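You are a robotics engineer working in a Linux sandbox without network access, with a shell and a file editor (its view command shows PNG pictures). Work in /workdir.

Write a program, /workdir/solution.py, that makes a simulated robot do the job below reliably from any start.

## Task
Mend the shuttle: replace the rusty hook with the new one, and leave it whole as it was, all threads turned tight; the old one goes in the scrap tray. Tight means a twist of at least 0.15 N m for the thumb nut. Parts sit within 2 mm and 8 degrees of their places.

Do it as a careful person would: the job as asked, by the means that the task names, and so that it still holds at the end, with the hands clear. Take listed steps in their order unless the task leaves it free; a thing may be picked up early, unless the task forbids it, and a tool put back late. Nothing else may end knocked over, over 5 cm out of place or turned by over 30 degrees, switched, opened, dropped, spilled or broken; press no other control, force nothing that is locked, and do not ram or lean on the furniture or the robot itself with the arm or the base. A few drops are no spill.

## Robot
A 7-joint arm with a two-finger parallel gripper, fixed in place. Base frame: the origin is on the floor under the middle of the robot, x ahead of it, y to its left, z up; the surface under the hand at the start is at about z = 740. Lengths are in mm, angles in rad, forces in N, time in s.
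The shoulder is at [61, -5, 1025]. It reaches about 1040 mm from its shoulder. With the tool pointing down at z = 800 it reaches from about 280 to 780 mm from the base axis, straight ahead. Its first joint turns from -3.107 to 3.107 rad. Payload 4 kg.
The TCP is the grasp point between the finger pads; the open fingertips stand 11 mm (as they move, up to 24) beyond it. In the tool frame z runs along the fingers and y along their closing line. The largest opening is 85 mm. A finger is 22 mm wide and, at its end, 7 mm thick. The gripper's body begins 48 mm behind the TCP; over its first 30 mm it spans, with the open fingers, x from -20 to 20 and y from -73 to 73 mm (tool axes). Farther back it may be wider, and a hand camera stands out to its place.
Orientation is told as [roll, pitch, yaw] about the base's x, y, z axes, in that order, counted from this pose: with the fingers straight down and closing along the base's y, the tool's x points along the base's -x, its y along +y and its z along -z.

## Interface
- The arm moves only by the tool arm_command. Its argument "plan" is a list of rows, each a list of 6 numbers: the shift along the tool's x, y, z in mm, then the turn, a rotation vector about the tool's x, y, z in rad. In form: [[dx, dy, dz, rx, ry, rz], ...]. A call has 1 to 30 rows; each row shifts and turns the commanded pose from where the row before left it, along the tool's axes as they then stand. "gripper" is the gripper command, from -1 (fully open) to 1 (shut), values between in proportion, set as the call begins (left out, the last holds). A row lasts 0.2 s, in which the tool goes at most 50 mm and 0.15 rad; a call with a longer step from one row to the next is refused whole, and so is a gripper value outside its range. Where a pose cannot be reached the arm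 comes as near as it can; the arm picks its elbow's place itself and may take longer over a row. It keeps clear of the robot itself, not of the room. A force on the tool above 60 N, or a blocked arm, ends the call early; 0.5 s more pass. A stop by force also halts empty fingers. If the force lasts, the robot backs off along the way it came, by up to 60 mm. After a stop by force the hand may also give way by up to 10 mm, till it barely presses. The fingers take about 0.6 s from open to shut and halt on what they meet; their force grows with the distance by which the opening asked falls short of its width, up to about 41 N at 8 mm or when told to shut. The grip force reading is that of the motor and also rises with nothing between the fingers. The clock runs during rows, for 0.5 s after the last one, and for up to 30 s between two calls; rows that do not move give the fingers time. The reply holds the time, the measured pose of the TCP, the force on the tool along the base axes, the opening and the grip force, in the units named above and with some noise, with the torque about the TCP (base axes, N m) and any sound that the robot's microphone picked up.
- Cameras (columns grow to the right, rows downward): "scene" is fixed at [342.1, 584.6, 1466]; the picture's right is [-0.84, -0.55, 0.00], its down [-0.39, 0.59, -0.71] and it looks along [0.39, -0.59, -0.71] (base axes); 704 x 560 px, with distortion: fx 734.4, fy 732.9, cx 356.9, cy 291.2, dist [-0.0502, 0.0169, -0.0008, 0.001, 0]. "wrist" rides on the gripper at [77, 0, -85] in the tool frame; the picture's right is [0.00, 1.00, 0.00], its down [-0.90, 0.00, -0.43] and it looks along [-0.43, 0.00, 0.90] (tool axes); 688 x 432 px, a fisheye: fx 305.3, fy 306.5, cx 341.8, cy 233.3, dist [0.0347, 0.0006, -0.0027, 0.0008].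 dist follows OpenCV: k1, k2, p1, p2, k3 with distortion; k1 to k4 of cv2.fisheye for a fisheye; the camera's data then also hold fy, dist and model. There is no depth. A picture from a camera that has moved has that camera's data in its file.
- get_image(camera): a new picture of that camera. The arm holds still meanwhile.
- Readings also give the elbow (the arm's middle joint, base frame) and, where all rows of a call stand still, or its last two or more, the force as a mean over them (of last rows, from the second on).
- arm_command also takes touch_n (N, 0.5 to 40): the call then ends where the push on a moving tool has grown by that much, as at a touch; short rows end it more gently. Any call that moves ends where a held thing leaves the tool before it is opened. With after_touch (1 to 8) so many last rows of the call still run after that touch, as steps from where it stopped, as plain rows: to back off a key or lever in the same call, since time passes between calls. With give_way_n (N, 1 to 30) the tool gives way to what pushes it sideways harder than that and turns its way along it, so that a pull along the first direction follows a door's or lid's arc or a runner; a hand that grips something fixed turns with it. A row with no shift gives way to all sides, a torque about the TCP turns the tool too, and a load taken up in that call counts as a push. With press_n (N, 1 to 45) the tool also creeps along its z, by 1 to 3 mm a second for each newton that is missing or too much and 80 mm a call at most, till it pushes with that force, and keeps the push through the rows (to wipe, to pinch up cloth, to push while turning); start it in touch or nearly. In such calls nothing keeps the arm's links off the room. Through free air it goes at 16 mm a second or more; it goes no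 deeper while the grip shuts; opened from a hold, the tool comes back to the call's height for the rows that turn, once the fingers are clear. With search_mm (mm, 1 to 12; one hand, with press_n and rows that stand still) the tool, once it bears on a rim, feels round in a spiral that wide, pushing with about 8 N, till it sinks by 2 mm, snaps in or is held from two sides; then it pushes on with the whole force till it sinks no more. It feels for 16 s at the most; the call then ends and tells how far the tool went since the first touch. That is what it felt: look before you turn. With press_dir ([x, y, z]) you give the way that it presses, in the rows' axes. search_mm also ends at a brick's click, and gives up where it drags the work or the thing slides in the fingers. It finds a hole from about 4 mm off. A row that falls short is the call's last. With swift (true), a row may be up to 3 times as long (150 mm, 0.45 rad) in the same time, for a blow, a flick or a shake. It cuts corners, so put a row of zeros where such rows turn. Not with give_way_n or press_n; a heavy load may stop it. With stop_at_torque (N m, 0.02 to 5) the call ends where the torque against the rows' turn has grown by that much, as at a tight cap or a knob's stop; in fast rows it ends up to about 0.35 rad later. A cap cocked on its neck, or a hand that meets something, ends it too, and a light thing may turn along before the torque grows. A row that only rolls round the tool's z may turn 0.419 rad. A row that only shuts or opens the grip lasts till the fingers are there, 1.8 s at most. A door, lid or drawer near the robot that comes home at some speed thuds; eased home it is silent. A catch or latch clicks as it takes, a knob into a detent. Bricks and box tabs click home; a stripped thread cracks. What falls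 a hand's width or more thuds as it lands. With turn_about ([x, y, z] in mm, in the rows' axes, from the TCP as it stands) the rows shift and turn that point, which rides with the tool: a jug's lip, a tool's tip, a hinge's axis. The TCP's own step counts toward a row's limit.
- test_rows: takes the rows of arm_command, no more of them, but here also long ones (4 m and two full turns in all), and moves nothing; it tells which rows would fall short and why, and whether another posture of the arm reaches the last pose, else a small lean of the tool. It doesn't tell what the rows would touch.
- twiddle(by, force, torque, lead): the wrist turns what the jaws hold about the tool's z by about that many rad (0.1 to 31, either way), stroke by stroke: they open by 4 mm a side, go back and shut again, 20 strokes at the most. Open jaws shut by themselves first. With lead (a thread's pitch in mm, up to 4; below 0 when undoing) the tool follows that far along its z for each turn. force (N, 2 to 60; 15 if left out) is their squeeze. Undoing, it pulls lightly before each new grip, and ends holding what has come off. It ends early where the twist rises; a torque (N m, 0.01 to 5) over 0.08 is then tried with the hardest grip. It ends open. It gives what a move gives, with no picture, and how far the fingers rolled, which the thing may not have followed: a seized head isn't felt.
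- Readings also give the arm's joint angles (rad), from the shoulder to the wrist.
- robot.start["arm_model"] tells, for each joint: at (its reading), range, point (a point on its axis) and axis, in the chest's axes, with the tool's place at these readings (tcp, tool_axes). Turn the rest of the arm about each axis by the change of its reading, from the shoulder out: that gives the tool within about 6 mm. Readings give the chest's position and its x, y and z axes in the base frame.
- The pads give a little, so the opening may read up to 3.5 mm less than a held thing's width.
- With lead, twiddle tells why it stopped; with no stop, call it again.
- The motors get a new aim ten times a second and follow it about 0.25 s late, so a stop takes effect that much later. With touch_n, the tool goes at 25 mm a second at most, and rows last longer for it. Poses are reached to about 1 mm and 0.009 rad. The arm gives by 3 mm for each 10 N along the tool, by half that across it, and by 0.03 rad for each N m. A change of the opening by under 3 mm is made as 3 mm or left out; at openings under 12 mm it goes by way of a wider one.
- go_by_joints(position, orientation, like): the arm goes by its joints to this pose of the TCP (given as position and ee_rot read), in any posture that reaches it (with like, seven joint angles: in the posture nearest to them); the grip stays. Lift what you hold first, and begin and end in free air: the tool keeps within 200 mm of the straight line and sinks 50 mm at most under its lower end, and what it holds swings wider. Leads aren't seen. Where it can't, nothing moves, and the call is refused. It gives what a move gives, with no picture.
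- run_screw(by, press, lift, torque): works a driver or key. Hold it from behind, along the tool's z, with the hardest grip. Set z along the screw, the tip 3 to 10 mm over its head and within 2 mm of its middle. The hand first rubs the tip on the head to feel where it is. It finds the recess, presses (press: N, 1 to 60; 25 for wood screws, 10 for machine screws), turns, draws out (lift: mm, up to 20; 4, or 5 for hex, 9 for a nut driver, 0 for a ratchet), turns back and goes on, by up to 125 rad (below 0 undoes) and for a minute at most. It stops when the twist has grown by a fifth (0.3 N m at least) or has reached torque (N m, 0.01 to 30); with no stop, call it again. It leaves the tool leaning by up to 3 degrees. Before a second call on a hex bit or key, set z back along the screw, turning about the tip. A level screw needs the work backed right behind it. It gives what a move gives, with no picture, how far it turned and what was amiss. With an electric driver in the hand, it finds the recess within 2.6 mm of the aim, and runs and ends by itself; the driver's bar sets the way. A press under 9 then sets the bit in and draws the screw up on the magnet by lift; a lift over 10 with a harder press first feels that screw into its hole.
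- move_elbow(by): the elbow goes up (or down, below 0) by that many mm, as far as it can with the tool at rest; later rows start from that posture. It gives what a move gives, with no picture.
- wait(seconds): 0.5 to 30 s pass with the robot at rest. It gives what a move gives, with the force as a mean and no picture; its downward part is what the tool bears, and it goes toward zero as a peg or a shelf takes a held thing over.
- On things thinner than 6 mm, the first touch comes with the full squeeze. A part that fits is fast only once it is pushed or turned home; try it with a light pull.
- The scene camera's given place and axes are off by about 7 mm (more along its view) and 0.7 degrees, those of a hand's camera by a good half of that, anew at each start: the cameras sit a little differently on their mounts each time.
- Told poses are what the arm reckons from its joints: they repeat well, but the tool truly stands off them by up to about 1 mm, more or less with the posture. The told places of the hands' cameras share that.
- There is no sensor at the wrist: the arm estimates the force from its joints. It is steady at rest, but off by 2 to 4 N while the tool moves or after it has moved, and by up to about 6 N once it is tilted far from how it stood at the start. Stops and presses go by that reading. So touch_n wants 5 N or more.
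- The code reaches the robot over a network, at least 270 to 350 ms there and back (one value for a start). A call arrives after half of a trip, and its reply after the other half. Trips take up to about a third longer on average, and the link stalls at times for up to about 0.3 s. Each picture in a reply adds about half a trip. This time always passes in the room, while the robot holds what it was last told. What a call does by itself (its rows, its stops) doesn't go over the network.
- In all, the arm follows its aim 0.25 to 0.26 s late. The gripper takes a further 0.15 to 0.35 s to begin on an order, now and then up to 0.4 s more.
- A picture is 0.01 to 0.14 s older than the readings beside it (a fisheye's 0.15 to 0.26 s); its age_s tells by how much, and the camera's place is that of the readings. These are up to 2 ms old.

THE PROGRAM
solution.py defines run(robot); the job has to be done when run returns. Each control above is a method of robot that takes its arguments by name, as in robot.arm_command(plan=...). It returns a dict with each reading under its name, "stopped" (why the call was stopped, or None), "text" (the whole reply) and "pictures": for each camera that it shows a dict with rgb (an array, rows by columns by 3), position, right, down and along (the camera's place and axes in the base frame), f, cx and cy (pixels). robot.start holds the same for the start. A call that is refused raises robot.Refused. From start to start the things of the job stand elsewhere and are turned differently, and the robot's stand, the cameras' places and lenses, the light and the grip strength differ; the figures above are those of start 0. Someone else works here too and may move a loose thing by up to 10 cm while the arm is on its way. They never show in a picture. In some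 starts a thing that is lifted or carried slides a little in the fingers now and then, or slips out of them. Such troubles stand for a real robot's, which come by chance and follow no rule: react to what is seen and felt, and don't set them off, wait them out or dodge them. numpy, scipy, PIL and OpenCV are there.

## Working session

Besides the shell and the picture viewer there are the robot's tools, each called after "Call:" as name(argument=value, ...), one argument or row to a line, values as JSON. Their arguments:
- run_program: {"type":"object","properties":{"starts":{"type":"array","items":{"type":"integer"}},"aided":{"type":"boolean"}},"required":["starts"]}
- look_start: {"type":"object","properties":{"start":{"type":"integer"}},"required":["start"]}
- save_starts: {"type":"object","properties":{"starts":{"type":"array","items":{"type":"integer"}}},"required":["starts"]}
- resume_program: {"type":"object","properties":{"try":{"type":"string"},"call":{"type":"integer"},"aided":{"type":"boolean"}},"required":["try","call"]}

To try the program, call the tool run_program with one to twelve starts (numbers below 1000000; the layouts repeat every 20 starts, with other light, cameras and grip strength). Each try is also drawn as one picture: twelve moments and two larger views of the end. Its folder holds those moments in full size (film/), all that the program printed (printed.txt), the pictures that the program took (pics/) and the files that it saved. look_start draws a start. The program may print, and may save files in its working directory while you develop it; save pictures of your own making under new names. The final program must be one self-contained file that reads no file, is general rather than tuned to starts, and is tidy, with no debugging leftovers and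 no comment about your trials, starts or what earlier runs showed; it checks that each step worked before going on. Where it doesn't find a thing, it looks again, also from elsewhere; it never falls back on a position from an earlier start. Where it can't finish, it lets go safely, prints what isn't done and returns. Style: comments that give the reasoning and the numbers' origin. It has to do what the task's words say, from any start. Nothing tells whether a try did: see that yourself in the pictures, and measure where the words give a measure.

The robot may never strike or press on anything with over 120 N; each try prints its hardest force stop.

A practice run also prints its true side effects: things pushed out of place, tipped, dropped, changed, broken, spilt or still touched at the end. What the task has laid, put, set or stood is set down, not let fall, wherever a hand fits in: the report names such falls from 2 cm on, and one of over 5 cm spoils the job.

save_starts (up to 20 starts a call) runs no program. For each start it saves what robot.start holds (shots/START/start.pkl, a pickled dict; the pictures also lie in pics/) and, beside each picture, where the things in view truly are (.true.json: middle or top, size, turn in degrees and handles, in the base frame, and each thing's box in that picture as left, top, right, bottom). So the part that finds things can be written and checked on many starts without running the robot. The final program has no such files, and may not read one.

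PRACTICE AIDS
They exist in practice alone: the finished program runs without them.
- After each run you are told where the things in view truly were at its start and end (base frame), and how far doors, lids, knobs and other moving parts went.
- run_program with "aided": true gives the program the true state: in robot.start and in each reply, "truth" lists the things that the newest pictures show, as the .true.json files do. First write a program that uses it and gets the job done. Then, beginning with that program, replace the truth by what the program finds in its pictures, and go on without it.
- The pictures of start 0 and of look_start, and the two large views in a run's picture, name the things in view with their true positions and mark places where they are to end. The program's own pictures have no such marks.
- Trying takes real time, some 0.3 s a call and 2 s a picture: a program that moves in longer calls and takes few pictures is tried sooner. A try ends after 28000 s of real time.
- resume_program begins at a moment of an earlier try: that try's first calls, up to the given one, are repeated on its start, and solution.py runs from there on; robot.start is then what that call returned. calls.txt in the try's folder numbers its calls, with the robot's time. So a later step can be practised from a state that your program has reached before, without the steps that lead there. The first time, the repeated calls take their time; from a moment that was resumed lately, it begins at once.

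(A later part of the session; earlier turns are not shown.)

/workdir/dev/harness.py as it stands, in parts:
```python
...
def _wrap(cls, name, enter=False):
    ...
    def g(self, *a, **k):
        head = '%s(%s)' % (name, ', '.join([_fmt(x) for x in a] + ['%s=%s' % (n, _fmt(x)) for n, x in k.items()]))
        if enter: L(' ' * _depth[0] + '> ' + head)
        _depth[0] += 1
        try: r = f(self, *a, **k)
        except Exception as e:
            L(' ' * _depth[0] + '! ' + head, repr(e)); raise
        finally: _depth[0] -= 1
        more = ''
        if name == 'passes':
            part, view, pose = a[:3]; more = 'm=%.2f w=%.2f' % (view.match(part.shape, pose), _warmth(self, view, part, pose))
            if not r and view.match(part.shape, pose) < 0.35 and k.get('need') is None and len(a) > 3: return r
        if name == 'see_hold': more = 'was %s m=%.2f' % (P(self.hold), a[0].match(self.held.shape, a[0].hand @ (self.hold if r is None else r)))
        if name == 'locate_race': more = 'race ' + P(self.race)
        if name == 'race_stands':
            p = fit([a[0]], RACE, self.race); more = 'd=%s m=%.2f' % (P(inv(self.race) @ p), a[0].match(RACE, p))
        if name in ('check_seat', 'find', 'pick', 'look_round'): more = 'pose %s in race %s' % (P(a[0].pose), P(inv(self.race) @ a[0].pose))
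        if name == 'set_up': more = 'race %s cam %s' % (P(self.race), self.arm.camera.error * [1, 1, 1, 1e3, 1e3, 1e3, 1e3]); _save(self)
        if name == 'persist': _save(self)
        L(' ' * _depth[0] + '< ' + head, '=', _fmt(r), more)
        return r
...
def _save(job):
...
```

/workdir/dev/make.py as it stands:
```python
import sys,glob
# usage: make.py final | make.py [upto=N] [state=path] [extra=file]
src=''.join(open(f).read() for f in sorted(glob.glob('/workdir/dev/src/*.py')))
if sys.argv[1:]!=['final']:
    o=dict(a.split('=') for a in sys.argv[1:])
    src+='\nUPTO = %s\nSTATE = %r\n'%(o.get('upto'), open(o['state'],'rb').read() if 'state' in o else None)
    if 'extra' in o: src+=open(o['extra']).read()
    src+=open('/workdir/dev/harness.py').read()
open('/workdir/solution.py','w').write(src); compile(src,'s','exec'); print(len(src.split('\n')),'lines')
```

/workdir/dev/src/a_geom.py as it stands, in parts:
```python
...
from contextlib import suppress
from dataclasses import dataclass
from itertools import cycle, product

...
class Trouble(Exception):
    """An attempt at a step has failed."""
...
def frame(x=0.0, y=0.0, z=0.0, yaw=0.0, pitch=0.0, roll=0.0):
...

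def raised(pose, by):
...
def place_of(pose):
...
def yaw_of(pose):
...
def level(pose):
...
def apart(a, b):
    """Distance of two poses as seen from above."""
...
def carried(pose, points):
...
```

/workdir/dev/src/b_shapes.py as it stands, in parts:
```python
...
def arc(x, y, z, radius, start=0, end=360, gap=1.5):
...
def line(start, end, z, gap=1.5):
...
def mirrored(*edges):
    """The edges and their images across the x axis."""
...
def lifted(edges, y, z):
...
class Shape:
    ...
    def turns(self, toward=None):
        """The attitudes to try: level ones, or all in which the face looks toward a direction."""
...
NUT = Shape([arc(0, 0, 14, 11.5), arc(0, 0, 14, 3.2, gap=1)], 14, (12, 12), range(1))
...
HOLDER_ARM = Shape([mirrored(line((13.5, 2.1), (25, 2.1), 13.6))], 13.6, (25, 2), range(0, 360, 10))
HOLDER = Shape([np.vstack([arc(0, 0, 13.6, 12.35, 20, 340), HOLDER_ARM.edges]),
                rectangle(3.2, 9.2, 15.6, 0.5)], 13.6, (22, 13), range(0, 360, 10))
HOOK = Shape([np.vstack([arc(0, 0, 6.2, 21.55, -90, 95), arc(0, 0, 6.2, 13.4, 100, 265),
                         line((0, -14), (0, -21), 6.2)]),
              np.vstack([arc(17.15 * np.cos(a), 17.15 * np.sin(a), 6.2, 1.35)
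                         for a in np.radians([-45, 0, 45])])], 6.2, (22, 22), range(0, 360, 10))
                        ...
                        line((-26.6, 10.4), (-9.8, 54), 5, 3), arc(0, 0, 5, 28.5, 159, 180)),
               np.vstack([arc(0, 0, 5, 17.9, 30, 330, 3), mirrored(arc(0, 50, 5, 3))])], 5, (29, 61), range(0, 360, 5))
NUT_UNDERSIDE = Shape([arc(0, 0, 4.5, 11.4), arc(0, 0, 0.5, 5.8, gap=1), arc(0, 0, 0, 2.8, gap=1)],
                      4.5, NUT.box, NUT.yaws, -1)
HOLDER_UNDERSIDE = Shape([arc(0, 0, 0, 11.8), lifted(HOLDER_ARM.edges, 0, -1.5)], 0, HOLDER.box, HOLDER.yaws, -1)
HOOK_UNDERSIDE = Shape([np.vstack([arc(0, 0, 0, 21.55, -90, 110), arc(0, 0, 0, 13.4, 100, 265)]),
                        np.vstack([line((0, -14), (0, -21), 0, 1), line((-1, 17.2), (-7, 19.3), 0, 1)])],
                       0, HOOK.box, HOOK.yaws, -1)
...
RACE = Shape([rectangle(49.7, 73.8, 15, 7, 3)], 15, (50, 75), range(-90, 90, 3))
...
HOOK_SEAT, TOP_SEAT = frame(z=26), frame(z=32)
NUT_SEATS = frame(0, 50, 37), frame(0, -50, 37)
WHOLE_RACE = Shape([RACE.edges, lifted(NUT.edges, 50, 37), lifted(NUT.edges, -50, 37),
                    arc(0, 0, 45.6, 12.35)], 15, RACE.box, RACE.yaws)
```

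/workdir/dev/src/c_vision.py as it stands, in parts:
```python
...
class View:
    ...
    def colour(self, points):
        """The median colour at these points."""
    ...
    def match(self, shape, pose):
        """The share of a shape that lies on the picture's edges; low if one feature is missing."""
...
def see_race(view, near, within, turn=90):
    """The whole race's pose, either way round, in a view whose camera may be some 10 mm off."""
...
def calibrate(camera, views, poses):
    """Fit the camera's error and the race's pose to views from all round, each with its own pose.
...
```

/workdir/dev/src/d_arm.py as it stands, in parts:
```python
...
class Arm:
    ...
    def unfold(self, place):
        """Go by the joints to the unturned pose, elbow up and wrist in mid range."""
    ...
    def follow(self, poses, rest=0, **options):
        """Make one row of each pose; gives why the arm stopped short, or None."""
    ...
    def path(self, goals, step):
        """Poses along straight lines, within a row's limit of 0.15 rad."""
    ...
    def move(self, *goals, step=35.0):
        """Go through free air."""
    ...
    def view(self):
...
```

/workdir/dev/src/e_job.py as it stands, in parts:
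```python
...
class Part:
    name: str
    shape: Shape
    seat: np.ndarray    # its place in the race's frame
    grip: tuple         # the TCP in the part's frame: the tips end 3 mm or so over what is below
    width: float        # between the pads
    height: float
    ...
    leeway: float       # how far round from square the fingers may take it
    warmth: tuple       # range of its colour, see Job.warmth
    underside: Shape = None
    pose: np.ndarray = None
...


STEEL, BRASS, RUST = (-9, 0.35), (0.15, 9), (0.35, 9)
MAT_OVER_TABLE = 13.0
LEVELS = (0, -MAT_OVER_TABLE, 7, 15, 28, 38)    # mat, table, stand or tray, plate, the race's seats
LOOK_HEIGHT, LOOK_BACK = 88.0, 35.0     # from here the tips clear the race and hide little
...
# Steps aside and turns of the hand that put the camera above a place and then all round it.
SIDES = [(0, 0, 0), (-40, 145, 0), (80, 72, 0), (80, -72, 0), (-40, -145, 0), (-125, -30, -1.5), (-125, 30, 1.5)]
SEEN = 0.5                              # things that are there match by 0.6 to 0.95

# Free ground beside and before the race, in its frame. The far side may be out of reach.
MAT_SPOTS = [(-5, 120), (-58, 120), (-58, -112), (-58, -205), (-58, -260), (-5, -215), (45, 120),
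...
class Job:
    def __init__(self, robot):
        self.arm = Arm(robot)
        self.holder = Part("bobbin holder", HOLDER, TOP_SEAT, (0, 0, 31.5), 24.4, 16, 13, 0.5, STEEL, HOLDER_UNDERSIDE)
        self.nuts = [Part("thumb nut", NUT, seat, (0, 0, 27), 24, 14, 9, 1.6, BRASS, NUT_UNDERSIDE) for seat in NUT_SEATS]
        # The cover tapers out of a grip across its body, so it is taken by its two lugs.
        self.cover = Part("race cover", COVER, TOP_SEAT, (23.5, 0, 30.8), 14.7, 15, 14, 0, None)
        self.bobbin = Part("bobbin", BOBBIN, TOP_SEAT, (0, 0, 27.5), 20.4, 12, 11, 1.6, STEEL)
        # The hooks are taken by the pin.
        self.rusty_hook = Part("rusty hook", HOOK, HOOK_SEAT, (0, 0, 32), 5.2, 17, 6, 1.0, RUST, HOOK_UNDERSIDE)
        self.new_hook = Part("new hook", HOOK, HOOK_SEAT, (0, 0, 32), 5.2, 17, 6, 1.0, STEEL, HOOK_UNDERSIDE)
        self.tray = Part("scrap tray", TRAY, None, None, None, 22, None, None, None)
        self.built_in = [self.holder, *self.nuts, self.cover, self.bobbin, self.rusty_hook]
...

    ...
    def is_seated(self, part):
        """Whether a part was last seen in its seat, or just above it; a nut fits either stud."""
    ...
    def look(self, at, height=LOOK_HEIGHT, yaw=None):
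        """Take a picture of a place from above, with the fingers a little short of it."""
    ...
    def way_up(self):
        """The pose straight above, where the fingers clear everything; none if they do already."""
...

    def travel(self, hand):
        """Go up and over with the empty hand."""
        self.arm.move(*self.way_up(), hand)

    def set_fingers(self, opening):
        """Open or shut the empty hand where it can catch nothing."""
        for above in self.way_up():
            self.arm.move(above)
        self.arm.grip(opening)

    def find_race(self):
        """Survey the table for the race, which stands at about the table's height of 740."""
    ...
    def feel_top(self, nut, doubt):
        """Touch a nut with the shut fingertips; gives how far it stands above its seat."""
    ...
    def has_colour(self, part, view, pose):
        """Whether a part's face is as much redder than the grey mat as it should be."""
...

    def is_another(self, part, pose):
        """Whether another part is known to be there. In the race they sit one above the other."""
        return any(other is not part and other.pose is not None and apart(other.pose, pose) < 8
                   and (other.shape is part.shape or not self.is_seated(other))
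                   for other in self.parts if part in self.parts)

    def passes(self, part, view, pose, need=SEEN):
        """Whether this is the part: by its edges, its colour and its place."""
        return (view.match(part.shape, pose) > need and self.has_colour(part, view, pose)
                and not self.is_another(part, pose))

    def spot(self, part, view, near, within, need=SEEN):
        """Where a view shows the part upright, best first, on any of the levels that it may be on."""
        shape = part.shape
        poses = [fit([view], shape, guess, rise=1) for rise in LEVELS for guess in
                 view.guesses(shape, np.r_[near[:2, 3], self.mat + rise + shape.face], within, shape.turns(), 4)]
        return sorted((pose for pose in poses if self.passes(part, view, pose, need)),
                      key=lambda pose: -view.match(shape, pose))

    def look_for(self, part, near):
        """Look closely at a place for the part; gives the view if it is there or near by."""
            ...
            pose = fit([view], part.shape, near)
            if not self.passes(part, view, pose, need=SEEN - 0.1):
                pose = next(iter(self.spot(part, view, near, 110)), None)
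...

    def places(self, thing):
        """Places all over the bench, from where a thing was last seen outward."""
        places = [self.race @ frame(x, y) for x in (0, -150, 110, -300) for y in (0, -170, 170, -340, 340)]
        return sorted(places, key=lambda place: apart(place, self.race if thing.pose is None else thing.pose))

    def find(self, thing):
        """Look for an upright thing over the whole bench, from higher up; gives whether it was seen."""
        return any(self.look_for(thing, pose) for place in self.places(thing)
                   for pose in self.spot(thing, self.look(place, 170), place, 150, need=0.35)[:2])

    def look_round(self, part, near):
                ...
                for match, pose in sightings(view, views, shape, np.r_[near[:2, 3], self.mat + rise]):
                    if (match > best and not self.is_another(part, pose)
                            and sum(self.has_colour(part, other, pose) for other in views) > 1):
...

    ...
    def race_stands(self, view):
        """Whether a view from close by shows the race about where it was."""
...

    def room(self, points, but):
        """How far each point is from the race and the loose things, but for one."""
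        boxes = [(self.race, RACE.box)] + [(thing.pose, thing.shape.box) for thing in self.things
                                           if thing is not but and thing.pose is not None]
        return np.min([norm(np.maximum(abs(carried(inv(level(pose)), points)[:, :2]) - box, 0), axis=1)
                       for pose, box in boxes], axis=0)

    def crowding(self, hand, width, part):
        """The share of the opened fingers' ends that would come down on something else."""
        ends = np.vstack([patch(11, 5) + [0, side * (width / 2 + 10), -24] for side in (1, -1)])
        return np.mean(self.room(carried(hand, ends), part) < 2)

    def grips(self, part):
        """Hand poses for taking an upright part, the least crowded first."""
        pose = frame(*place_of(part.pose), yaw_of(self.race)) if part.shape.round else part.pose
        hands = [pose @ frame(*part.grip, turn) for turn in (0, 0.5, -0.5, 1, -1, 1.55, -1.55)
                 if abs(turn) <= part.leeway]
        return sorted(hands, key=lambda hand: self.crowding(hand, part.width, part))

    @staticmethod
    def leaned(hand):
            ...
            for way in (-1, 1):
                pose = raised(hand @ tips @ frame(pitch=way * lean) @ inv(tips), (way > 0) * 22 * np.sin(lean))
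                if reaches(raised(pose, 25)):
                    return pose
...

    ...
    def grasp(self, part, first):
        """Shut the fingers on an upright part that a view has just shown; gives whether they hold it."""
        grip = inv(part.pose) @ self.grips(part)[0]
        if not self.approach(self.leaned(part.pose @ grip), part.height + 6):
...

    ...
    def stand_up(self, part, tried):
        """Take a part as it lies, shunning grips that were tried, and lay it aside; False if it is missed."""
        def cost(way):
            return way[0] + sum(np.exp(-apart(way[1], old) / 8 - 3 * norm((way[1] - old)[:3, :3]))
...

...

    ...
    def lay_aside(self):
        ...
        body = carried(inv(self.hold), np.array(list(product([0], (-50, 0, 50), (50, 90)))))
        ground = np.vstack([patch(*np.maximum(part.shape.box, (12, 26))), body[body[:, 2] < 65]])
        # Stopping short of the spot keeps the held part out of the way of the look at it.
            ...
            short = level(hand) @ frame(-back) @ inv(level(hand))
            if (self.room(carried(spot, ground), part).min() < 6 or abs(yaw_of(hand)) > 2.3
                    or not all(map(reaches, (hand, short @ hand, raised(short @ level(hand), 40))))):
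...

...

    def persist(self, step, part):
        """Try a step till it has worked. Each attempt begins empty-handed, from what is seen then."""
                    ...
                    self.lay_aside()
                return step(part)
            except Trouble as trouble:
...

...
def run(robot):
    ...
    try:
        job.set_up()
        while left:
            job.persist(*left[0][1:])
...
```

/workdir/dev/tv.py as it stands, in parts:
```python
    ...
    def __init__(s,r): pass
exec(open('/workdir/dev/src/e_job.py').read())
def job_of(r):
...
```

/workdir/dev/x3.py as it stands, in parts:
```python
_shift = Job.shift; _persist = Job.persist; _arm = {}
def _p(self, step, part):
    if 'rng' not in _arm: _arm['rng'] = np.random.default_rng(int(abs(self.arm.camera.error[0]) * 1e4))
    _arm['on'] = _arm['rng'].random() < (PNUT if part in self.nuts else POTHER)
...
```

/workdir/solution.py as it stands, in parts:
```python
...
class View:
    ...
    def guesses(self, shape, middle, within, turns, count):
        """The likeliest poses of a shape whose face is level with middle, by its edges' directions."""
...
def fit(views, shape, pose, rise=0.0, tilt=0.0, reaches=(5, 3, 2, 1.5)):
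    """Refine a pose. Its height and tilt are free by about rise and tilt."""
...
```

View /workdir/pics/a.png

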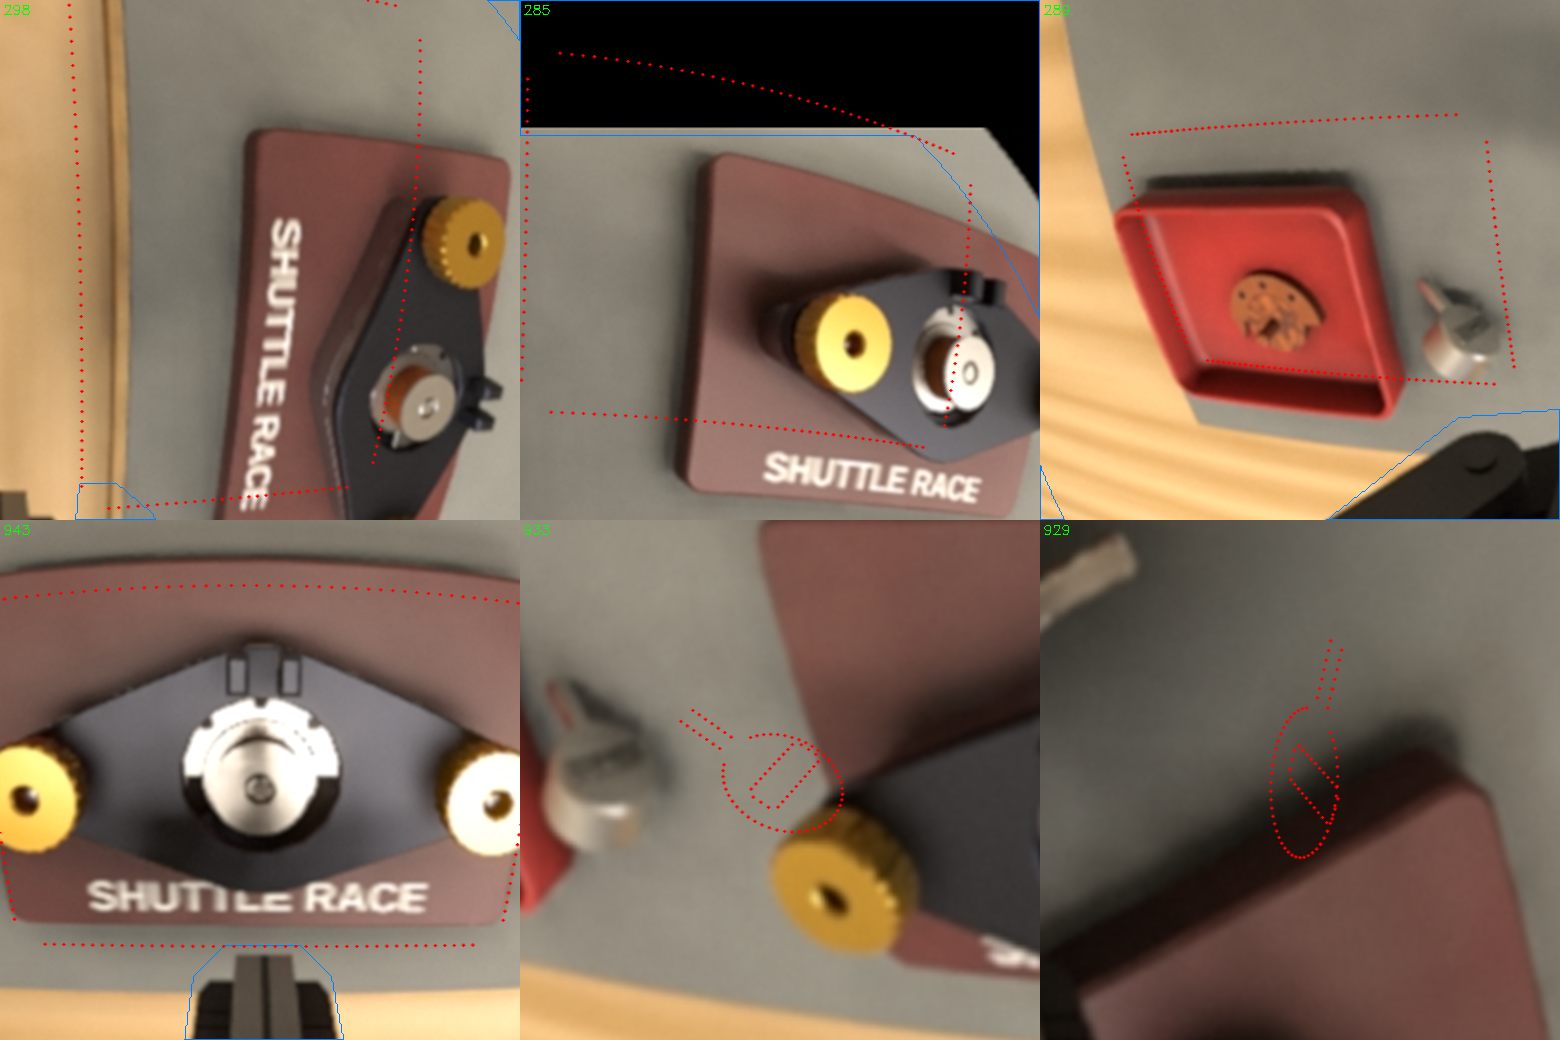

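```bash
cd /workdir && cp -r dev/src dev/src_v22 && python3 - <<'E'
p='dev/src/e_job.py'; s=open(p).read()
def rep(a,b):
    global s
    assert s.count(a)==1,(s.count(a),a)
    s=s.replace(a,b)

rep('''    def travel(self, hand):
        """Go up and over with the empty hand."""
        self.arm.move(*self.way_up(), hand)
''','''    def travel(self, hand):
        """Go up and over with the empty hand. A joint at its end is freed by a fresh posture."""
        try:
            self.arm.move(*self.way_up(), hand)
        except Trouble:
            self.arm.follow(self.arm.path([raised(self.arm.aim, 80)], 20))
            self.arm.unfold((520, 0, self.mat + 200))
            self.arm.move(raised(hand, max(0, self.mat + LOOK_HEIGHT - hand[2, 3])), hand)
''')

rep('''    def is_another(self, part, pose):
        """Whether another part is known to be there. In the race they sit one above the other."""
        return any(other is not part and other.pose is not None and apart(other.pose, pose) < 8
                   and (other.shape is part.shape or not self.is_seated(other))
                   for other in self.parts if part in self.parts)

    def passes(self, part, view, pose, need=SEEN):
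        """Whether this is the part: by its edges, its colour and its place."""
        return (view.match(part.shape, pose) > need and self.has_colour(part, view, pose)
                and not self.is_another(part, pose))
''','''    def in_race(self, points, margin):
        """Which points lie in the race's plate, or in its rhombic body with the cover on."""
        x, y, z = carried(inv(self.race), points).T
        x, y = abs(x) - margin, abs(y) - margin
        return (x < 50) & (y < 75) & (z < 15) | (0.93 * x + 0.36 * y < 28.5) & (y < 61) & (z < 37)

    def is_vacant(self, part, pose):
        """Whether a part could be there: not sunk in the race, nor where another one is known to be."""
        # In the race they sit one above the other, the lowest 11 mm under the cover's top.
        sunk = self.in_race(place_of(raised(pose, 12)), -3)
        return not sunk and not any(
            other is not part and other.pose is not None and apart(other.pose, pose) < 8
            and (other.shape is part.shape or not self.is_seated(other))
            for other in self.parts if part in self.parts)

    def passes(self, part, view, pose, need=SEEN):
        """Whether this is the part: by its edges, its colour and its place."""
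        return (view.match(part.shape, pose) > need and self.has_colour(part, view, pose)
                and self.is_vacant(part, pose))
''')
rep('''                    if (match > best and not self.is_another(part, pose)''','''                    if (match > best and self.is_vacant(part, pose)''')

rep('''    def look_for(self, part, near):''','''    def look_for(self, part, near, need=SEEN - 0.1):''')
rep('''            if not self.passes(part, view, pose, need=SEEN - 0.1):''','''            if not self.passes(part, view, pose, need=need):''')
rep('''for x in (0, -150, 110, -300) for y''','''for x in (0, -170, 110) for y''')
rep('''        return any(self.look_for(thing, pose) for place''','''        return any(self.look_for(thing, pose, SEEN) for place''')

rep('''    def room(self, points, but):
        """How far each point is from the race and the loose things, but for one."""
        boxes = [(self.race, RACE.box)] + [(thing.pose, thing.shape.box) for thing in self.things
                                           if thing is not but and thing.pose is not None]
        return np.min([norm(np.maximum(abs(carried(inv(level(pose)), points)[:, :2]) - box, 0), axis=1)
                       for pose, box in boxes], axis=0)
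''','''    def blocked(self, points, margin, but):
        """Which points lie within a margin of the race or of the other things."""
        hits = self.in_race(points, margin)
        for thing in self.things:
            if thing is not but and not (thing is self.cover and self.is_seated(thing)):
                local = carried(inv(level(thing.pose)), points)
                gap = norm(np.maximum(abs(local[:, :2]) - thing.shape.box, 0), axis=1)
                hits |= (gap < margin) & (local[:, 2] < thing.height + margin)
        return hits
''')
rep('''        return np.mean(self.room(carried(hand, ends), part) < 2)''','''        return np.mean(self.blocked(carried(hand, ends), 2, part))''')
rep('''    def grips(self, part):
        """Hand poses for taking an upright part, the least crowded first."""
        pose = frame(*place_of(part.pose), yaw_of(self.race)) if part.shape.round else part.pose
        hands = [pose @ frame(*part.grip, turn) for turn in (0, 0.5, -0.5, 1, -1, 1.55, -1.55)
                 if abs(turn) <= part.leeway]
        return sorted(hands, key=lambda hand: self.crowding(hand, part.width, part))
''','''    def best_grip(self, part):
        """The hand's pose for taking an upright part: square to it, or else the least crowded."""
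        pose = frame(*place_of(part.pose), yaw_of(self.race)) if part.shape.round else part.pose
        leeway = 0 if self.is_seated(part) else part.leeway
        hands = [pose @ frame(*part.grip, turn) for turn in (0, 0.5, -0.5, 1, -1, 1.55, -1.55)
                 if abs(turn) <= leeway]
        return min(hands, key=lambda hand: self.crowding(hand, part.width, part))
''')
rep('''self.grips(part)[0]''','''self.best_grip(part)''')
rep('''body[body[:, 2] < 65]])''','''body[body[:, 2] < 65] * [1, 1, 0]])''')
rep('''self.room(carried(spot, ground), part).min() < 6 or''','''self.blocked(carried(spot, ground), 6, part).any() or''')
open(p,'w').write(s)
E
grep -n "room\|is_another\|grips(" dev/src/*.py dev/harness.py; awk 'length>110 {print FILENAME": "FNR": "length}' dev/src/*.py; awk 'length>100' dev/src/*.py | wc -l; which pyflakes pycodestyle flake8 black
```

```text
dev/src/c_vision.py:49:        """1 where the picture shows the room: inside the lens's circle and off the fingers."""
dev/src/e_job.py:358:    def righting_grips(self, part):
dev/src/e_job.py:395:        ways = list(self.righting_grips(part))
dev/src/e_job.py:510:        # A leaning hand needs room too, and may have to come from another side.
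dev/src/b_shapes.py: 75: 119
dev/src/b_shapes.py: 78: 113
dev/src/e_job.py: 25: 113
dev/src/e_job.py: 49: 119
dev/src/e_job.py: 50: 122
dev/src/e_job.py: 55: 112
dev/src/e_job.py: 194: 113
dev/src/e_job.py: 302: 111
50which: no pyflakes in (/usr/local/sbin:/usr/local/bin:/usr/sbin:/usr/bin:/sbin:/bin)
which: no pycodestyle in (/usr/local/sbin:/usr/local/bin:/usr/sbin:/usr/bin:/sbin:/bin)
which: no flake8 in (/usr/local/sbin:/usr/local/bin:/usr/sbin:/usr/bin:/sbin:/bin)
which: no black in (/usr/local/sbin:/usr/local/bin:/usr/sbin:/usr/bin:/sbin:/bin)
```

```bash
cd /workdir && python3 - <<'E'
p='dev/src/e_job.py'; s=open(p).read()
def rep(a,b):
    global s
    assert s.count(a)==1,(s.count(a),a)
    s=s.replace(a,b)
rep('''        # In the race they sit one above the other, the lowest 11 mm under the cover's top.
        sunk = self.in_race(place_of(raised(pose, 12)), -3)
''','''        # In the race they sit one above the other, the lowest with its foot 11 under the cover's top.
        sunk = self.in_race(place_of(raised(pose, 13.5)), -3)
''')
rep('''SIDES = [(0, 0, 0), (-40, 145, 0), (80, 72, 0), (80, -72, 0), (-40, -145, 0), (-125, -30, -1.5), (-125, 30, 1.5)]
SEEN = 0.5                              # things that are there match by 0.6 to 0.95
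''','''SIDES = [(0, 0, 0), (-40, 145, 0), (80, 72, 0), (80, -72, 0), (-40, -145, 0),
         (-125, -30, -1.5), (-125, 30, 1.5)]
SEEN = 0.5      # the share of a thing's edges that has to show; shade and glare hide some
''')
rep('''STEEL, BRASS, RUST = (-9, 0.35), (0.15, 9), (0.35, 9)
''','''STEEL, BRASS, RUST = (-9, 0.35), (0.15, 9), (0.35, 9)    # log of red over blue, against the grey mat
''')
rep('''    warmth: tuple       # range of its colour, see Job.warmth''','''    warmth: tuple       # range of its colour''')
rep('''        self.holder = Part("bobbin holder", HOLDER, TOP_SEAT, (0, 0, 31.5), 24.4, 16, 13, 0.5, STEEL, HOLDER_UNDERSIDE)
        self.nuts = [Part("thumb nut", NUT, seat, (0, 0, 27), 24, 14, 9, 1.6, BRASS, NUT_UNDERSIDE) for seat in NUT_SEATS]
''','''        self.holder = Part("bobbin holder", HOLDER, TOP_SEAT, (0, 0, 31.5), 24.4, 16, 13, 0.5, STEEL,
                           HOLDER_UNDERSIDE)
        self.nuts = [Part("thumb nut", NUT, seat, (0, 0, 27), 24, 14, 9, 1.6, BRASS, NUT_UNDERSIDE)
                     for seat in NUT_SEATS]
''')
rep('''        self.new_hook = Part("new hook", HOOK, HOOK_SEAT, (0, 0, 32), 5.2, 17, 6, 1.0, STEEL, HOOK_UNDERSIDE)
''','''        self.new_hook = replace(self.rusty_hook, name="new hook", warmth=STEEL)
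''')
rep('''        self.rusty_hook = Part("rusty hook", HOOK, HOOK_SEAT, (0, 0, 32), 5.2, 17, 6, 1.0, RUST, HOOK_UNDERSIDE)
''','''        self.rusty_hook = Part("rusty hook", HOOK, HOOK_SEAT, (0, 0, 32), 5.2, 17, 6, 1.0, RUST,
                               HOOK_UNDERSIDE)
''')
rep('''        poses = [fit([view], shape, guess, rise=1) for rise in LEVELS for guess in
                 view.guesses(shape, np.r_[near[:2, 3], self.mat + rise + shape.face], within, shape.turns(), 4)]
''','''        middles = [np.r_[near[:2, 3], self.mat + rise + shape.face] for rise in LEVELS]
        poses = [fit([view], shape, guess, rise=1) for middle in middles
                 for guess in view.guesses(shape, middle, within, shape.turns(), 4)]
''')
rep('''                pose = raised(hand @ tips @ frame(pitch=way * lean) @ inv(tips), (way > 0) * 22 * np.sin(lean))
''','''                pose = hand @ tips @ frame(pitch=way * lean) @ inv(tips)
                pose = raised(pose, (way > 0) * 22 * np.sin(lean))      # the tips are 22 wide
''')
open(p,'w').write(s)
p='dev/src/a_geom.py'; s=open(p).read()
rep("import dataclass\n","import dataclass, replace\n")
open(p,'w').write(s)
p='dev/src/b_shapes.py'; s=open(p).read()
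rep('''mirrored(arc(0, 50, 5, 3))])], 5, (29, 61), range(0, 360, 5))''','''mirrored(arc(0, 50, 5, 3))])],
              5, (29, 61), range(0, 360, 5))''')
rep('''lifted(HOLDER_ARM.edges, 0, -1.5)], 0, HOLDER.box, HOLDER.yaws, -1)''','''lifted(HOLDER_ARM.edges, 0, -1.5)],
                         0, HOLDER.box, HOLDER.yaws, -1)''')
open(p,'w').write(s)
E
awk 'length>108 {print FILENAME": "FNR": "length}' dev/src/*.py; python3 dev/make.py final; sed -n '/^class Job/,/taking, carrying/p' solution.py
```

```text
dev/src/e_job.py: 221: 110
dev/src/e_job.py: 396: 110
dev/src/e_job.py: 518: 109
1244 lines
class Job:
    def __init__(self, robot):
        self.arm = Arm(robot)
        self.holder = Part("bobbin holder", HOLDER, TOP_SEAT, (0, 0, 31.5), 24.4, 16, 13, 0.5, STEEL,
                           HOLDER_UNDERSIDE)
        self.nuts = [Part("thumb nut", NUT, seat, (0, 0, 27), 24, 14, 9, 1.6, BRASS, NUT_UNDERSIDE)
                     for seat in NUT_SEATS]
        # The cover tapers out of a grip across its body, so it is taken by its two lugs.
        self.cover = Part("race cover", COVER, TOP_SEAT, (23.5, 0, 30.8), 14.7, 15, 14, 0, None)
        self.bobbin = Part("bobbin", BOBBIN, TOP_SEAT, (0, 0, 27.5), 20.4, 12, 11, 1.6, STEEL)
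        # The hooks are taken by the pin.
        self.rusty_hook = Part("rusty hook", HOOK, HOOK_SEAT, (0, 0, 32), 5.2, 17, 6, 1.0, RUST,
                               HOOK_UNDERSIDE)
        self.new_hook = replace(self.rusty_hook, name="new hook", warmth=STEEL)
        self.tray = Part("scrap tray", TRAY, None, None, None, 22, None, None, None)
        self.built_in = [self.holder, *self.nuts, self.cover, self.bobbin, self.rusty_hook]
        self.parts = [*self.built_in, self.new_hook]
        self.things = [*self.parts, self.tray]
        self.race = None
        self.plate = None   # where its plate's edge seems to be: light and shade shift it by 0.7
        self.mat_colour = None
        self.held = None    # the part in the hand
        self.hold = None    # its pose in the hand frame

    @property
    def mat(self):
        return self.race[2, 3]

    def is_seated(self, part):
        """Whether a part was last seen in its seat, or just above it; a nut fits either stud."""
        return any(apart(part.pose, self.race @ seat) < 4
                   for seat in (NUT_SEATS if part in self.nuts else [part.seat]))

    # ------------------------------------------------------------ finding things

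    def look(self, at, height=LOOK_HEIGHT, yaw=None):
        """Take a picture of a place from above, with the fingers a little short of it."""
        yaw = yaw_of(self.race) if yaw is None else yaw
        hand = frame(*at[:2, 3], self.mat + height, yaw) @ frame(-LOOK_BACK)
        while not reaches(hand):
            hand[:2, 3] += 0.02 * ([500, 0] - hand[:2, 3])
        self.travel(hand)
        return self.arm.view()

    def way_up(self):
        """The pose straight above, where the fingers clear everything; none if they do already."""
        rise = self.mat + LOOK_HEIGHT - self.arm.aim[2, 3]
        return [raised(self.arm.aim, rise)] if rise > 3 else []

    def travel(self, hand):
        """Go up and over with the empty hand. A joint at its end is freed by a fresh posture."""
        try:
            self.arm.move(*self.way_up(), hand)
        except Trouble:
            self.arm.follow(self.arm.path([raised(self.arm.aim, 80)], 20))
            self.arm.unfold((520, 0, self.mat + 200))
            self.arm.move(raised(hand, max(0, self.mat + LOOK_HEIGHT - hand[2, 3])), hand)

    def set_fingers(self, opening):
        """Open or shut the empty hand where it can catch nothing."""
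        for above in self.way_up():
            self.arm.move(above)
        self.arm.grip(opening)

    def find_race(self):
        """Survey the table for the race, which stands at about the table's height of 740."""
        for x, y in SURVEY:
            self.arm.unfold((x, y, 1010))
            race = see_race(self.arm.view(), frame(x, y, 750), 320)
            if race is not None:
                return race
        raise Trouble("the shuttle race is nowhere to be seen")

    def set_up(self):
        """Find the race, learn the camera's error on it, and find the new hook and the tray."""
        self.race = self.find_race()
        # Turning the hand shows the camera's shift, other heights its tilt, side steps its twist.
        views, poses = [], []
        for side, height, turn in ((90, 170, 0), (0, 150, 1.5), (0, 105, 1.5), (0, 105, 0),
                                   (0, 105, -1.5), (0, 150, -1.5), (-90, 170, 0)):
            view = self.look(self.race @ frame(0, side), height, yaw_of(self.race) + turn)
            pose = see_race(view, self.race, 110, turn=30)
            if pose is not None:
                views.append(view)
                poses.append(pose)
                self.race = poses[0]
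        if len(views) < 5:
            raise Trouble("the race could not be seen from all round")
        camera = self.arm.camera
        race = calibrate(camera, views, poses)
        if np.median([view.match(WHOLE_RACE, race) for view in views]) < 0.4:
            raise Trouble("the race does not look as expected")
        self.race = max((race, race @ frame(yaw=np.pi)),
                        key=lambda pose: sum(view.match(HOLDER_ARM, pose @ TOP_SEAT) for view in views))
        # A touch on a nut gives the true height, which the pictures leave open.
        error = self.feel_top(self.nuts[0], doubt=20)
        self.race = raised(self.race, error)
        camera.error[2] += error
        ground = np.vstack([line((-70, -100), (70, -100), 0, 5), line((-70, 100), (70, 100), 0, 5)])
        self.mat_colour = views[-1].colour(carried(self.race, ground[:, :3]))
        for part in self.built_in:
            part.pose = self.race @ part.seat
        self.plate = inv(self.race) @ fit([self.look(self.race)], RACE, self.race)
        for thing in (self.new_hook, self.tray):
            sightings = [(view.match(thing.shape, pose), pose) for view in (views[0], views[-1])
                         for pose in self.spot(thing, view, view.hand @ frame(LOOK_BACK), 160)]
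            if sightings:
                thing.pose = max(sightings, key=lambda sighting: sighting[0])[1]
            elif not self.find(thing):
                raise Trouble(f"the {thing.name} is nowhere to be seen")

    def feel_top(self, nut, doubt):
        """Touch a nut with the shut fingertips; gives how far it stands above its seat."""
        hand = raised(self.race @ nut.seat, nut.height + tip_length(0))
        self.travel(raised(hand, doubt))
        self.arm.grip(0)
        error = self.arm.feel(raised(hand, -doubt)) - doubt
        self.arm.move(raised(self.arm.aim, 15))
        return error

    def has_colour(self, part, view, pose):
        """Whether a part's face is as much redder than the grey mat as it should be."""
        colour = view.colour(carried(pose, part.shape.features[0][:, :3] * [0.75, 0.75, 1]))
        red, _, blue = (colour + 8) / (self.mat_colour + 8)
        glares = part.warmth is BRASS and colour[0] > 240
        return part.warmth is None or glares or part.warmth[0] < np.log(red / blue) < part.warmth[1]

    def in_race(self, points, margin):
        """Which points lie in the race's plate, or in its rhombic body with the cover on."""
        x, y, z = carried(inv(self.race), points).T
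        x, y = abs(x) - margin, abs(y) - margin
        return (x < 50) & (y < 75) & (z < 15) | (0.93 * x + 0.36 * y < 28.5) & (y < 61) & (z < 37)

    def is_vacant(self, part, pose):
        """Whether a part could be there: not sunk in the race, nor where another one is known to be."""
        # In the race they sit one above the other, the lowest with its foot 11 under the cover's top.
        sunk = self.in_race(place_of(raised(pose, 13.5)), -3)
        return not sunk and not any(
            other is not part and other.pose is not None and apart(other.pose, pose) < 8
            and (other.shape is part.shape or not self.is_seated(other))
            for other in self.parts if part in self.parts)

    def passes(self, part, view, pose, need=SEEN):
        """Whether this is the part: by its edges, its colour and its place."""
        return (view.match(part.shape, pose) > need and self.has_colour(part, view, pose)
                and self.is_vacant(part, pose))

    def spot(self, part, view, near, within, need=SEEN):
        """Where a view shows the part upright, best first, on any of the levels that it may be on."""
        shape = part.shape
        middles = [np.r_[near[:2, 3], self.mat + rise + shape.face] for rise in LEVELS]
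        poses = [fit([view], shape, guess, rise=1) for middle in middles
                 for guess in view.guesses(shape, middle, within, shape.turns(), 4)]
        return sorted((pose for pose in poses if self.passes(part, view, pose, need)),
                      key=lambda pose: -view.match(shape, pose))

    def look_for(self, part, near, need=SEEN - 0.1):
        """Look closely at a place for the part; gives the view if it is there or near by."""
        for _ in range(2):
            view = self.look(near, LOOK_HEIGHT + 40 * (part is self.tray))
            pose = fit([view], part.shape, near)
            if not self.passes(part, view, pose, need=need):
                pose = next(iter(self.spot(part, view, near, 110)), None)
            if pose is None:
                return None
            part.pose = pose
            if apart(pose, near) < 25:
                return view
            near = pose
        return None

    def places(self, thing):
        """Places all over the bench, from where a thing was last seen outward."""
        places = [self.race @ frame(x, y) for x in (0, -170, 110) for y in (0, -170, 170, -340, 340)]
        return sorted(places, key=lambda place: apart(place, self.race if thing.pose is None else thing.pose))

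    def find(self, thing):
        """Look for an upright thing over the whole bench, from higher up; gives whether it was seen."""
        return any(self.look_for(thing, pose, SEEN) for place in self.places(thing)
                   for pose in self.spot(thing, self.look(place, 170), place, 150, need=0.35)[:2])

    def look_round(self, part, near):
        """Look at a place from all sides for a part in any attitude; gives whether it was seen."""
        self.set_fingers(0)
        views = [self.look(frame(x, y) @ near, 100, turn) for x, y, turn in SIDES]
        best = enough = 0.4
        for view, rise in zip(views, cycle((15, 35, 0))):
            for shape in filter(None, (part.shape, part.underside)):
                for match, pose in sightings(view, views, shape, np.r_[near[:2, 3], self.mat + rise]):
                    if (match > best and self.is_vacant(part, pose)
                            and sum(self.has_colour(part, other, pose) for other in views) > 1):
                        best, part.pose = match, pose
            if best > 0.55:
                break
        return best > enough

    def track_down(self, part):
        """Find a part that has fallen or been moved, in whatever way it lies."""
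        if not (self.look_round(part, part.pose) or self.find(part)
                or any(self.look_round(part, place) for place in self.places(part)[:6])):
            raise Trouble(f"the {part.name} is nowhere to be seen")
        part.upset = False

    def locate_race(self):
        """Follow the race, which stands loose on the mat, with the parts that sit in it."""
        view = self.look(self.race)
        plate = fit([view], RACE, self.race @ self.plate)
        if view.match(RACE, plate) < 0.45:
            view = self.look(self.race, 150)
            turns = [frame(yaw=yaw_of(self.race)) @ turn for turn in RACE.turns()]
            guesses = view.guesses(RACE, carried(self.race, [0, 0, RACE.face]), 130, turns, 4)
            plate = max([plate, *(fit([view], RACE, guess) for guess in guesses)],
                        key=lambda pose: view.match(RACE, pose))
            view = self.look(plate, yaw=yaw_of(plate))
            plate = fit([view], RACE, plate)
            if view.match(RACE, plate) < 0.35:
                raise Trouble("the shuttle race is out of sight")
        race = plate @ inv(self.plate)
        # One picture scatters by 0.3 mm, so less than 0.8 at either stud is not taken for a move.
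        if max(apart(race @ seat, self.race @ seat) for seat in NUT_SEATS) > 0.8:
            for part in filter(self.is_seated, self.parts):
                part.pose = race @ inv(self.race) @ part.pose
            self.race = race

    def race_stands(self, view):
        """Whether a view from close by shows the race about where it was."""
        pose = fit([view], RACE, self.race)
        return view.match(RACE, pose) > 0.3 and apart(pose, self.race) < 2

    # ------------------------------------------------------------ taking, carrying, setting down
```

```bash
cd /workdir && python3 - <<'E'
p='dev/src/e_job.py'; s=open(p).read()
def rep(a,b):
    global s
    assert s.count(a)==1,(s.count(a),a)
    s=s.replace(a,b)
old=s[s.index("    def set_up(self):"):s.index("    def feel_top(")]
new='''    def measure_race(self):
        """Find the race's pose and the camera's error from all round it; gives the views."""
        camera = self.arm.camera
        camera.error = np.zeros(7)
        self.race = self.find_race()
        # Turning the hand shows the camera's shift, other heights its tilt, side steps its twist.
        views, poses = [], []
        for side, height, turn in ((90, 170, 0), (0, 150, 1.5), (0, 105, 1.5), (0, 105, 0),
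                                   (0, 105, -1.5), (0, 150, -1.5), (-90, 170, 0)):
            view = self.look(self.race @ frame(0, side), height, yaw_of(self.race) + turn)
            pose = see_race(view, self.race, 110, turn=30)
            if pose is not None:
                views.append(view)
                poses.append(pose)
                self.race = poses[0]
        if len(views) < 5:
            raise Trouble("the race could not be seen from all round")
        race = calibrate(camera, views, poses)
        if np.median([view.match(WHOLE_RACE, race) for view in views]) < 0.4:
            raise Trouble("the race does not look as expected")
        self.race = max((race, race @ frame(yaw=np.pi)),
                        key=lambda pose: sum(view.match(HOLDER_ARM, pose @ TOP_SEAT) for view in views))
        # A touch on a nut gives the true height, which the pictures leave open.
        error = self.feel_top(self.nuts[0], doubt=20)
        self.race = raised(self.race, error)
        camera.error[2] += error
        view = self.look(self.race)
        if not self.race_stands(view):
            raise Trouble("the race is no longer where it was measured")
        self.plate = inv(self.race) @ fit([view], RACE, self.race)
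        return views

    def set_up(self):
        """Find the race with its parts, the new hook and the tray."""
        views = self.measure_race()
        ground = np.vstack([line((-70, -100), (70, -100), 0, 5), line((-70, 100), (70, 100), 0, 5)])
        self.mat_colour = views[-1].colour(carried(self.race, ground[:, :3]))
        for part in self.built_in:
            part.pose = self.race @ part.seat
        for thing in (self.new_hook, self.tray):
            seen = [(view.match(thing.shape, pose), pose) for view in (views[0], views[-1])
                    for pose in self.spot(thing, view, view.hand @ frame(LOOK_BACK), 160)]
            if seen:
                thing.pose = max(seen, key=lambda sighting: sighting[0])[1]
            elif not self.find(thing):
                raise Trouble(f"the {thing.name} is nowhere to be seen")

'''
rep(old,new)
rep('''        places = [self.race @ frame(x, y) for x in (0, -170, 110) for y in (0, -170, 170, -340, 340)]
        return sorted(places, key=lambda place: apart(place, self.race if thing.pose is None else thing.pose))
''','''        last = self.race if thing.pose is None else thing.pose
        places = [self.race @ frame(x, y) for x in (0, -170, 110) for y in (0, -170, 170, -340, 340)]
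        return sorted(places, key=lambda place: apart(place, last))
''')
rep('''        """Take a part as it lies, shunning grips that were tried, and lay it aside; False if it is missed."""
''','''        """Take a part as it lies, by a grip not yet tried, and lay it aside; False if it is missed."""
''')
rep('''            if (self.blocked(carried(spot, ground), 6, part).any() or abs(yaw_of(hand)) > 2.3
                    or not all(map(reaches, (hand, short @ hand, raised(short @ level(hand), 40))))):
''','''            if (self.blocked(carried(spot, ground), 6, part).any() or abs(yaw_of(hand)) > 2.3
                    or not all(map(reaches, (hand, short @ hand, raised(short @ level(hand), 40))))):
''')
rep('''    def persist(self, step, part):''','''    def persist(self, step, *parts):''')
rep('''                return step(part)''','''                return step(*parts)''')
rep('''        job.set_up()
''','''        job.persist(job.set_up)
''')
open(p,'w').write(s)
p='dev/x3.py'; s=open(p).read()
rep("def _p(self, step, part):\n","def _p(self, step, part=None):\n    if part is None: return _persist(self, step)\n")
open(p,'w').write(s)
p='dev/harness.py'; s=open(p).read()
rep("if name == 'persist': _save(self)","if name == 'persist' and len(a) > 1: _save(self)")
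open(p,'w').write(s)
E
awk 'length>108 {print FILENAME": "FNR": "$0}' dev/src/*.py; python3 dev/make.py
```

```text
dev/src/e_job.py: 528:         ground = np.vstack([patch(*np.maximum(part.shape.box, (12, 26))), body[body[:, 2] < 65] * [1, 1, 0]])
1362 lines
```

Call:
run_program(
  starts=[60,61],
  aided=false,
)

```text
start 60: the program ran to its end; ended at 983 s after 414 calls; force stops 0; side effects: none; picture: runs/023_start60/film.png
truly, at the start (base frame, mm): new hook middle [704.0, -95.0, 770.0], turned -90.0 degrees; race cover middle [708.0, 55.0, 792.0], turned -90.0 degrees; bobbin holder middle [715.0, 55.0, 793.0], turned -90.0 degrees; thumb nut middle [708.0, 105.0, 797.0], turned -90.0 degrees; thumb nut middle [708.0, 5.0, 797.0], turned -90.0 degrees; rusty hook middle [712.0, 55.0, 788.0], turned -90.0 degrees; scrap top [710.0, 280.0, 757.0], turned -90.0 degrees
truly, at the end (base frame, mm): new hook middle [713.0, 55.0, 788.0], turned -90.0 degrees; race cover middle [709.0, 55.0, 792.0], turned -90.0 degrees; bobbin holder middle [716.0, 56.0, 793.0], turned -90.0 degrees; thumb nut middle [708.0, 105.0, 797.0], turned 177.0 degrees; thumb nut middle [708.0, 5.0, 797.0], turned -176.0 degrees; rusty hook middle [706.0, 276.0, 766.0], turned -90.0 degrees; scrap top [710.0, 280.0, 757.0], turned -90.0 degrees; scrap tray middle [710.0, 280.0, 764.0], turned -90.0 degrees; shuttle race middle [708.0, 55.0, 776.0], turned -90.0 degrees; shuttle repair board middle [770.0, 55.0, 750.0], turned -90.0 degrees
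The shuttle is mended.

start 61: the program ran to its end; ended at 1191 s after 504 calls; force stops 0; side effects: none; picture: runs/023_start61/film.png
truly, at the start (base frame, mm): new hook middle [604.0, -195.0, 770.0], turned -90.0 degrees; race cover middle [608.0, -45.0, 792.0], turned -90.0 degrees; bobbin holder middle [615.0, -45.0, 793.0], turned -90.0 degrees; thumb nut middle [608.0, 5.0, 797.0], turned -90.0 degrees; thumb nut middle [608.0, -95.0, 797.0], turned -90.0 degrees; rusty hook middle [612.0, -45.0, 788.0], turned -90.0 degrees; scrap top [610.0, 180.0, 757.0], turned -90.0 degrees; scrap tray middle [610.0, 180.0, 764.0], turned -90.0 degrees
truly, at the end (base frame, mm): new hook middle [612.0, -44.0, 788.0], turned -90.0 degrees; race cover middle [609.0, -44.0, 792.0], turned -90.0 degrees; bobbin holder middle [616.0, -44.0, 793.0], turned -89.0 degrees; thumb nut middle [608.0, 6.0, 797.0], turned 177.0 degrees; thumb nut middle [608.0, -94.0, 797.0], turned 171.0 degrees; rusty hook middle [603.0, 177.0, 766.0], turned -90.0 degrees; scrap top [610.0, 180.0, 757.0], turned -90.0 degrees; scrap tray middle [610.0, 180.0, 764.0], turned -90.0 degrees; shuttle race middle [608.0, -44.0, 776.0], turned -90.0 degrees; shuttle repair board middle [670.0, -45.0, 750.0], turned -90.0 degrees
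Trying again: the race cover slipped from the fingers.
Trying again: the thumb nut slipped from the fingers.
Trying again: the bobbin holder slipped from the fingers.
The shuttle is mended.
```

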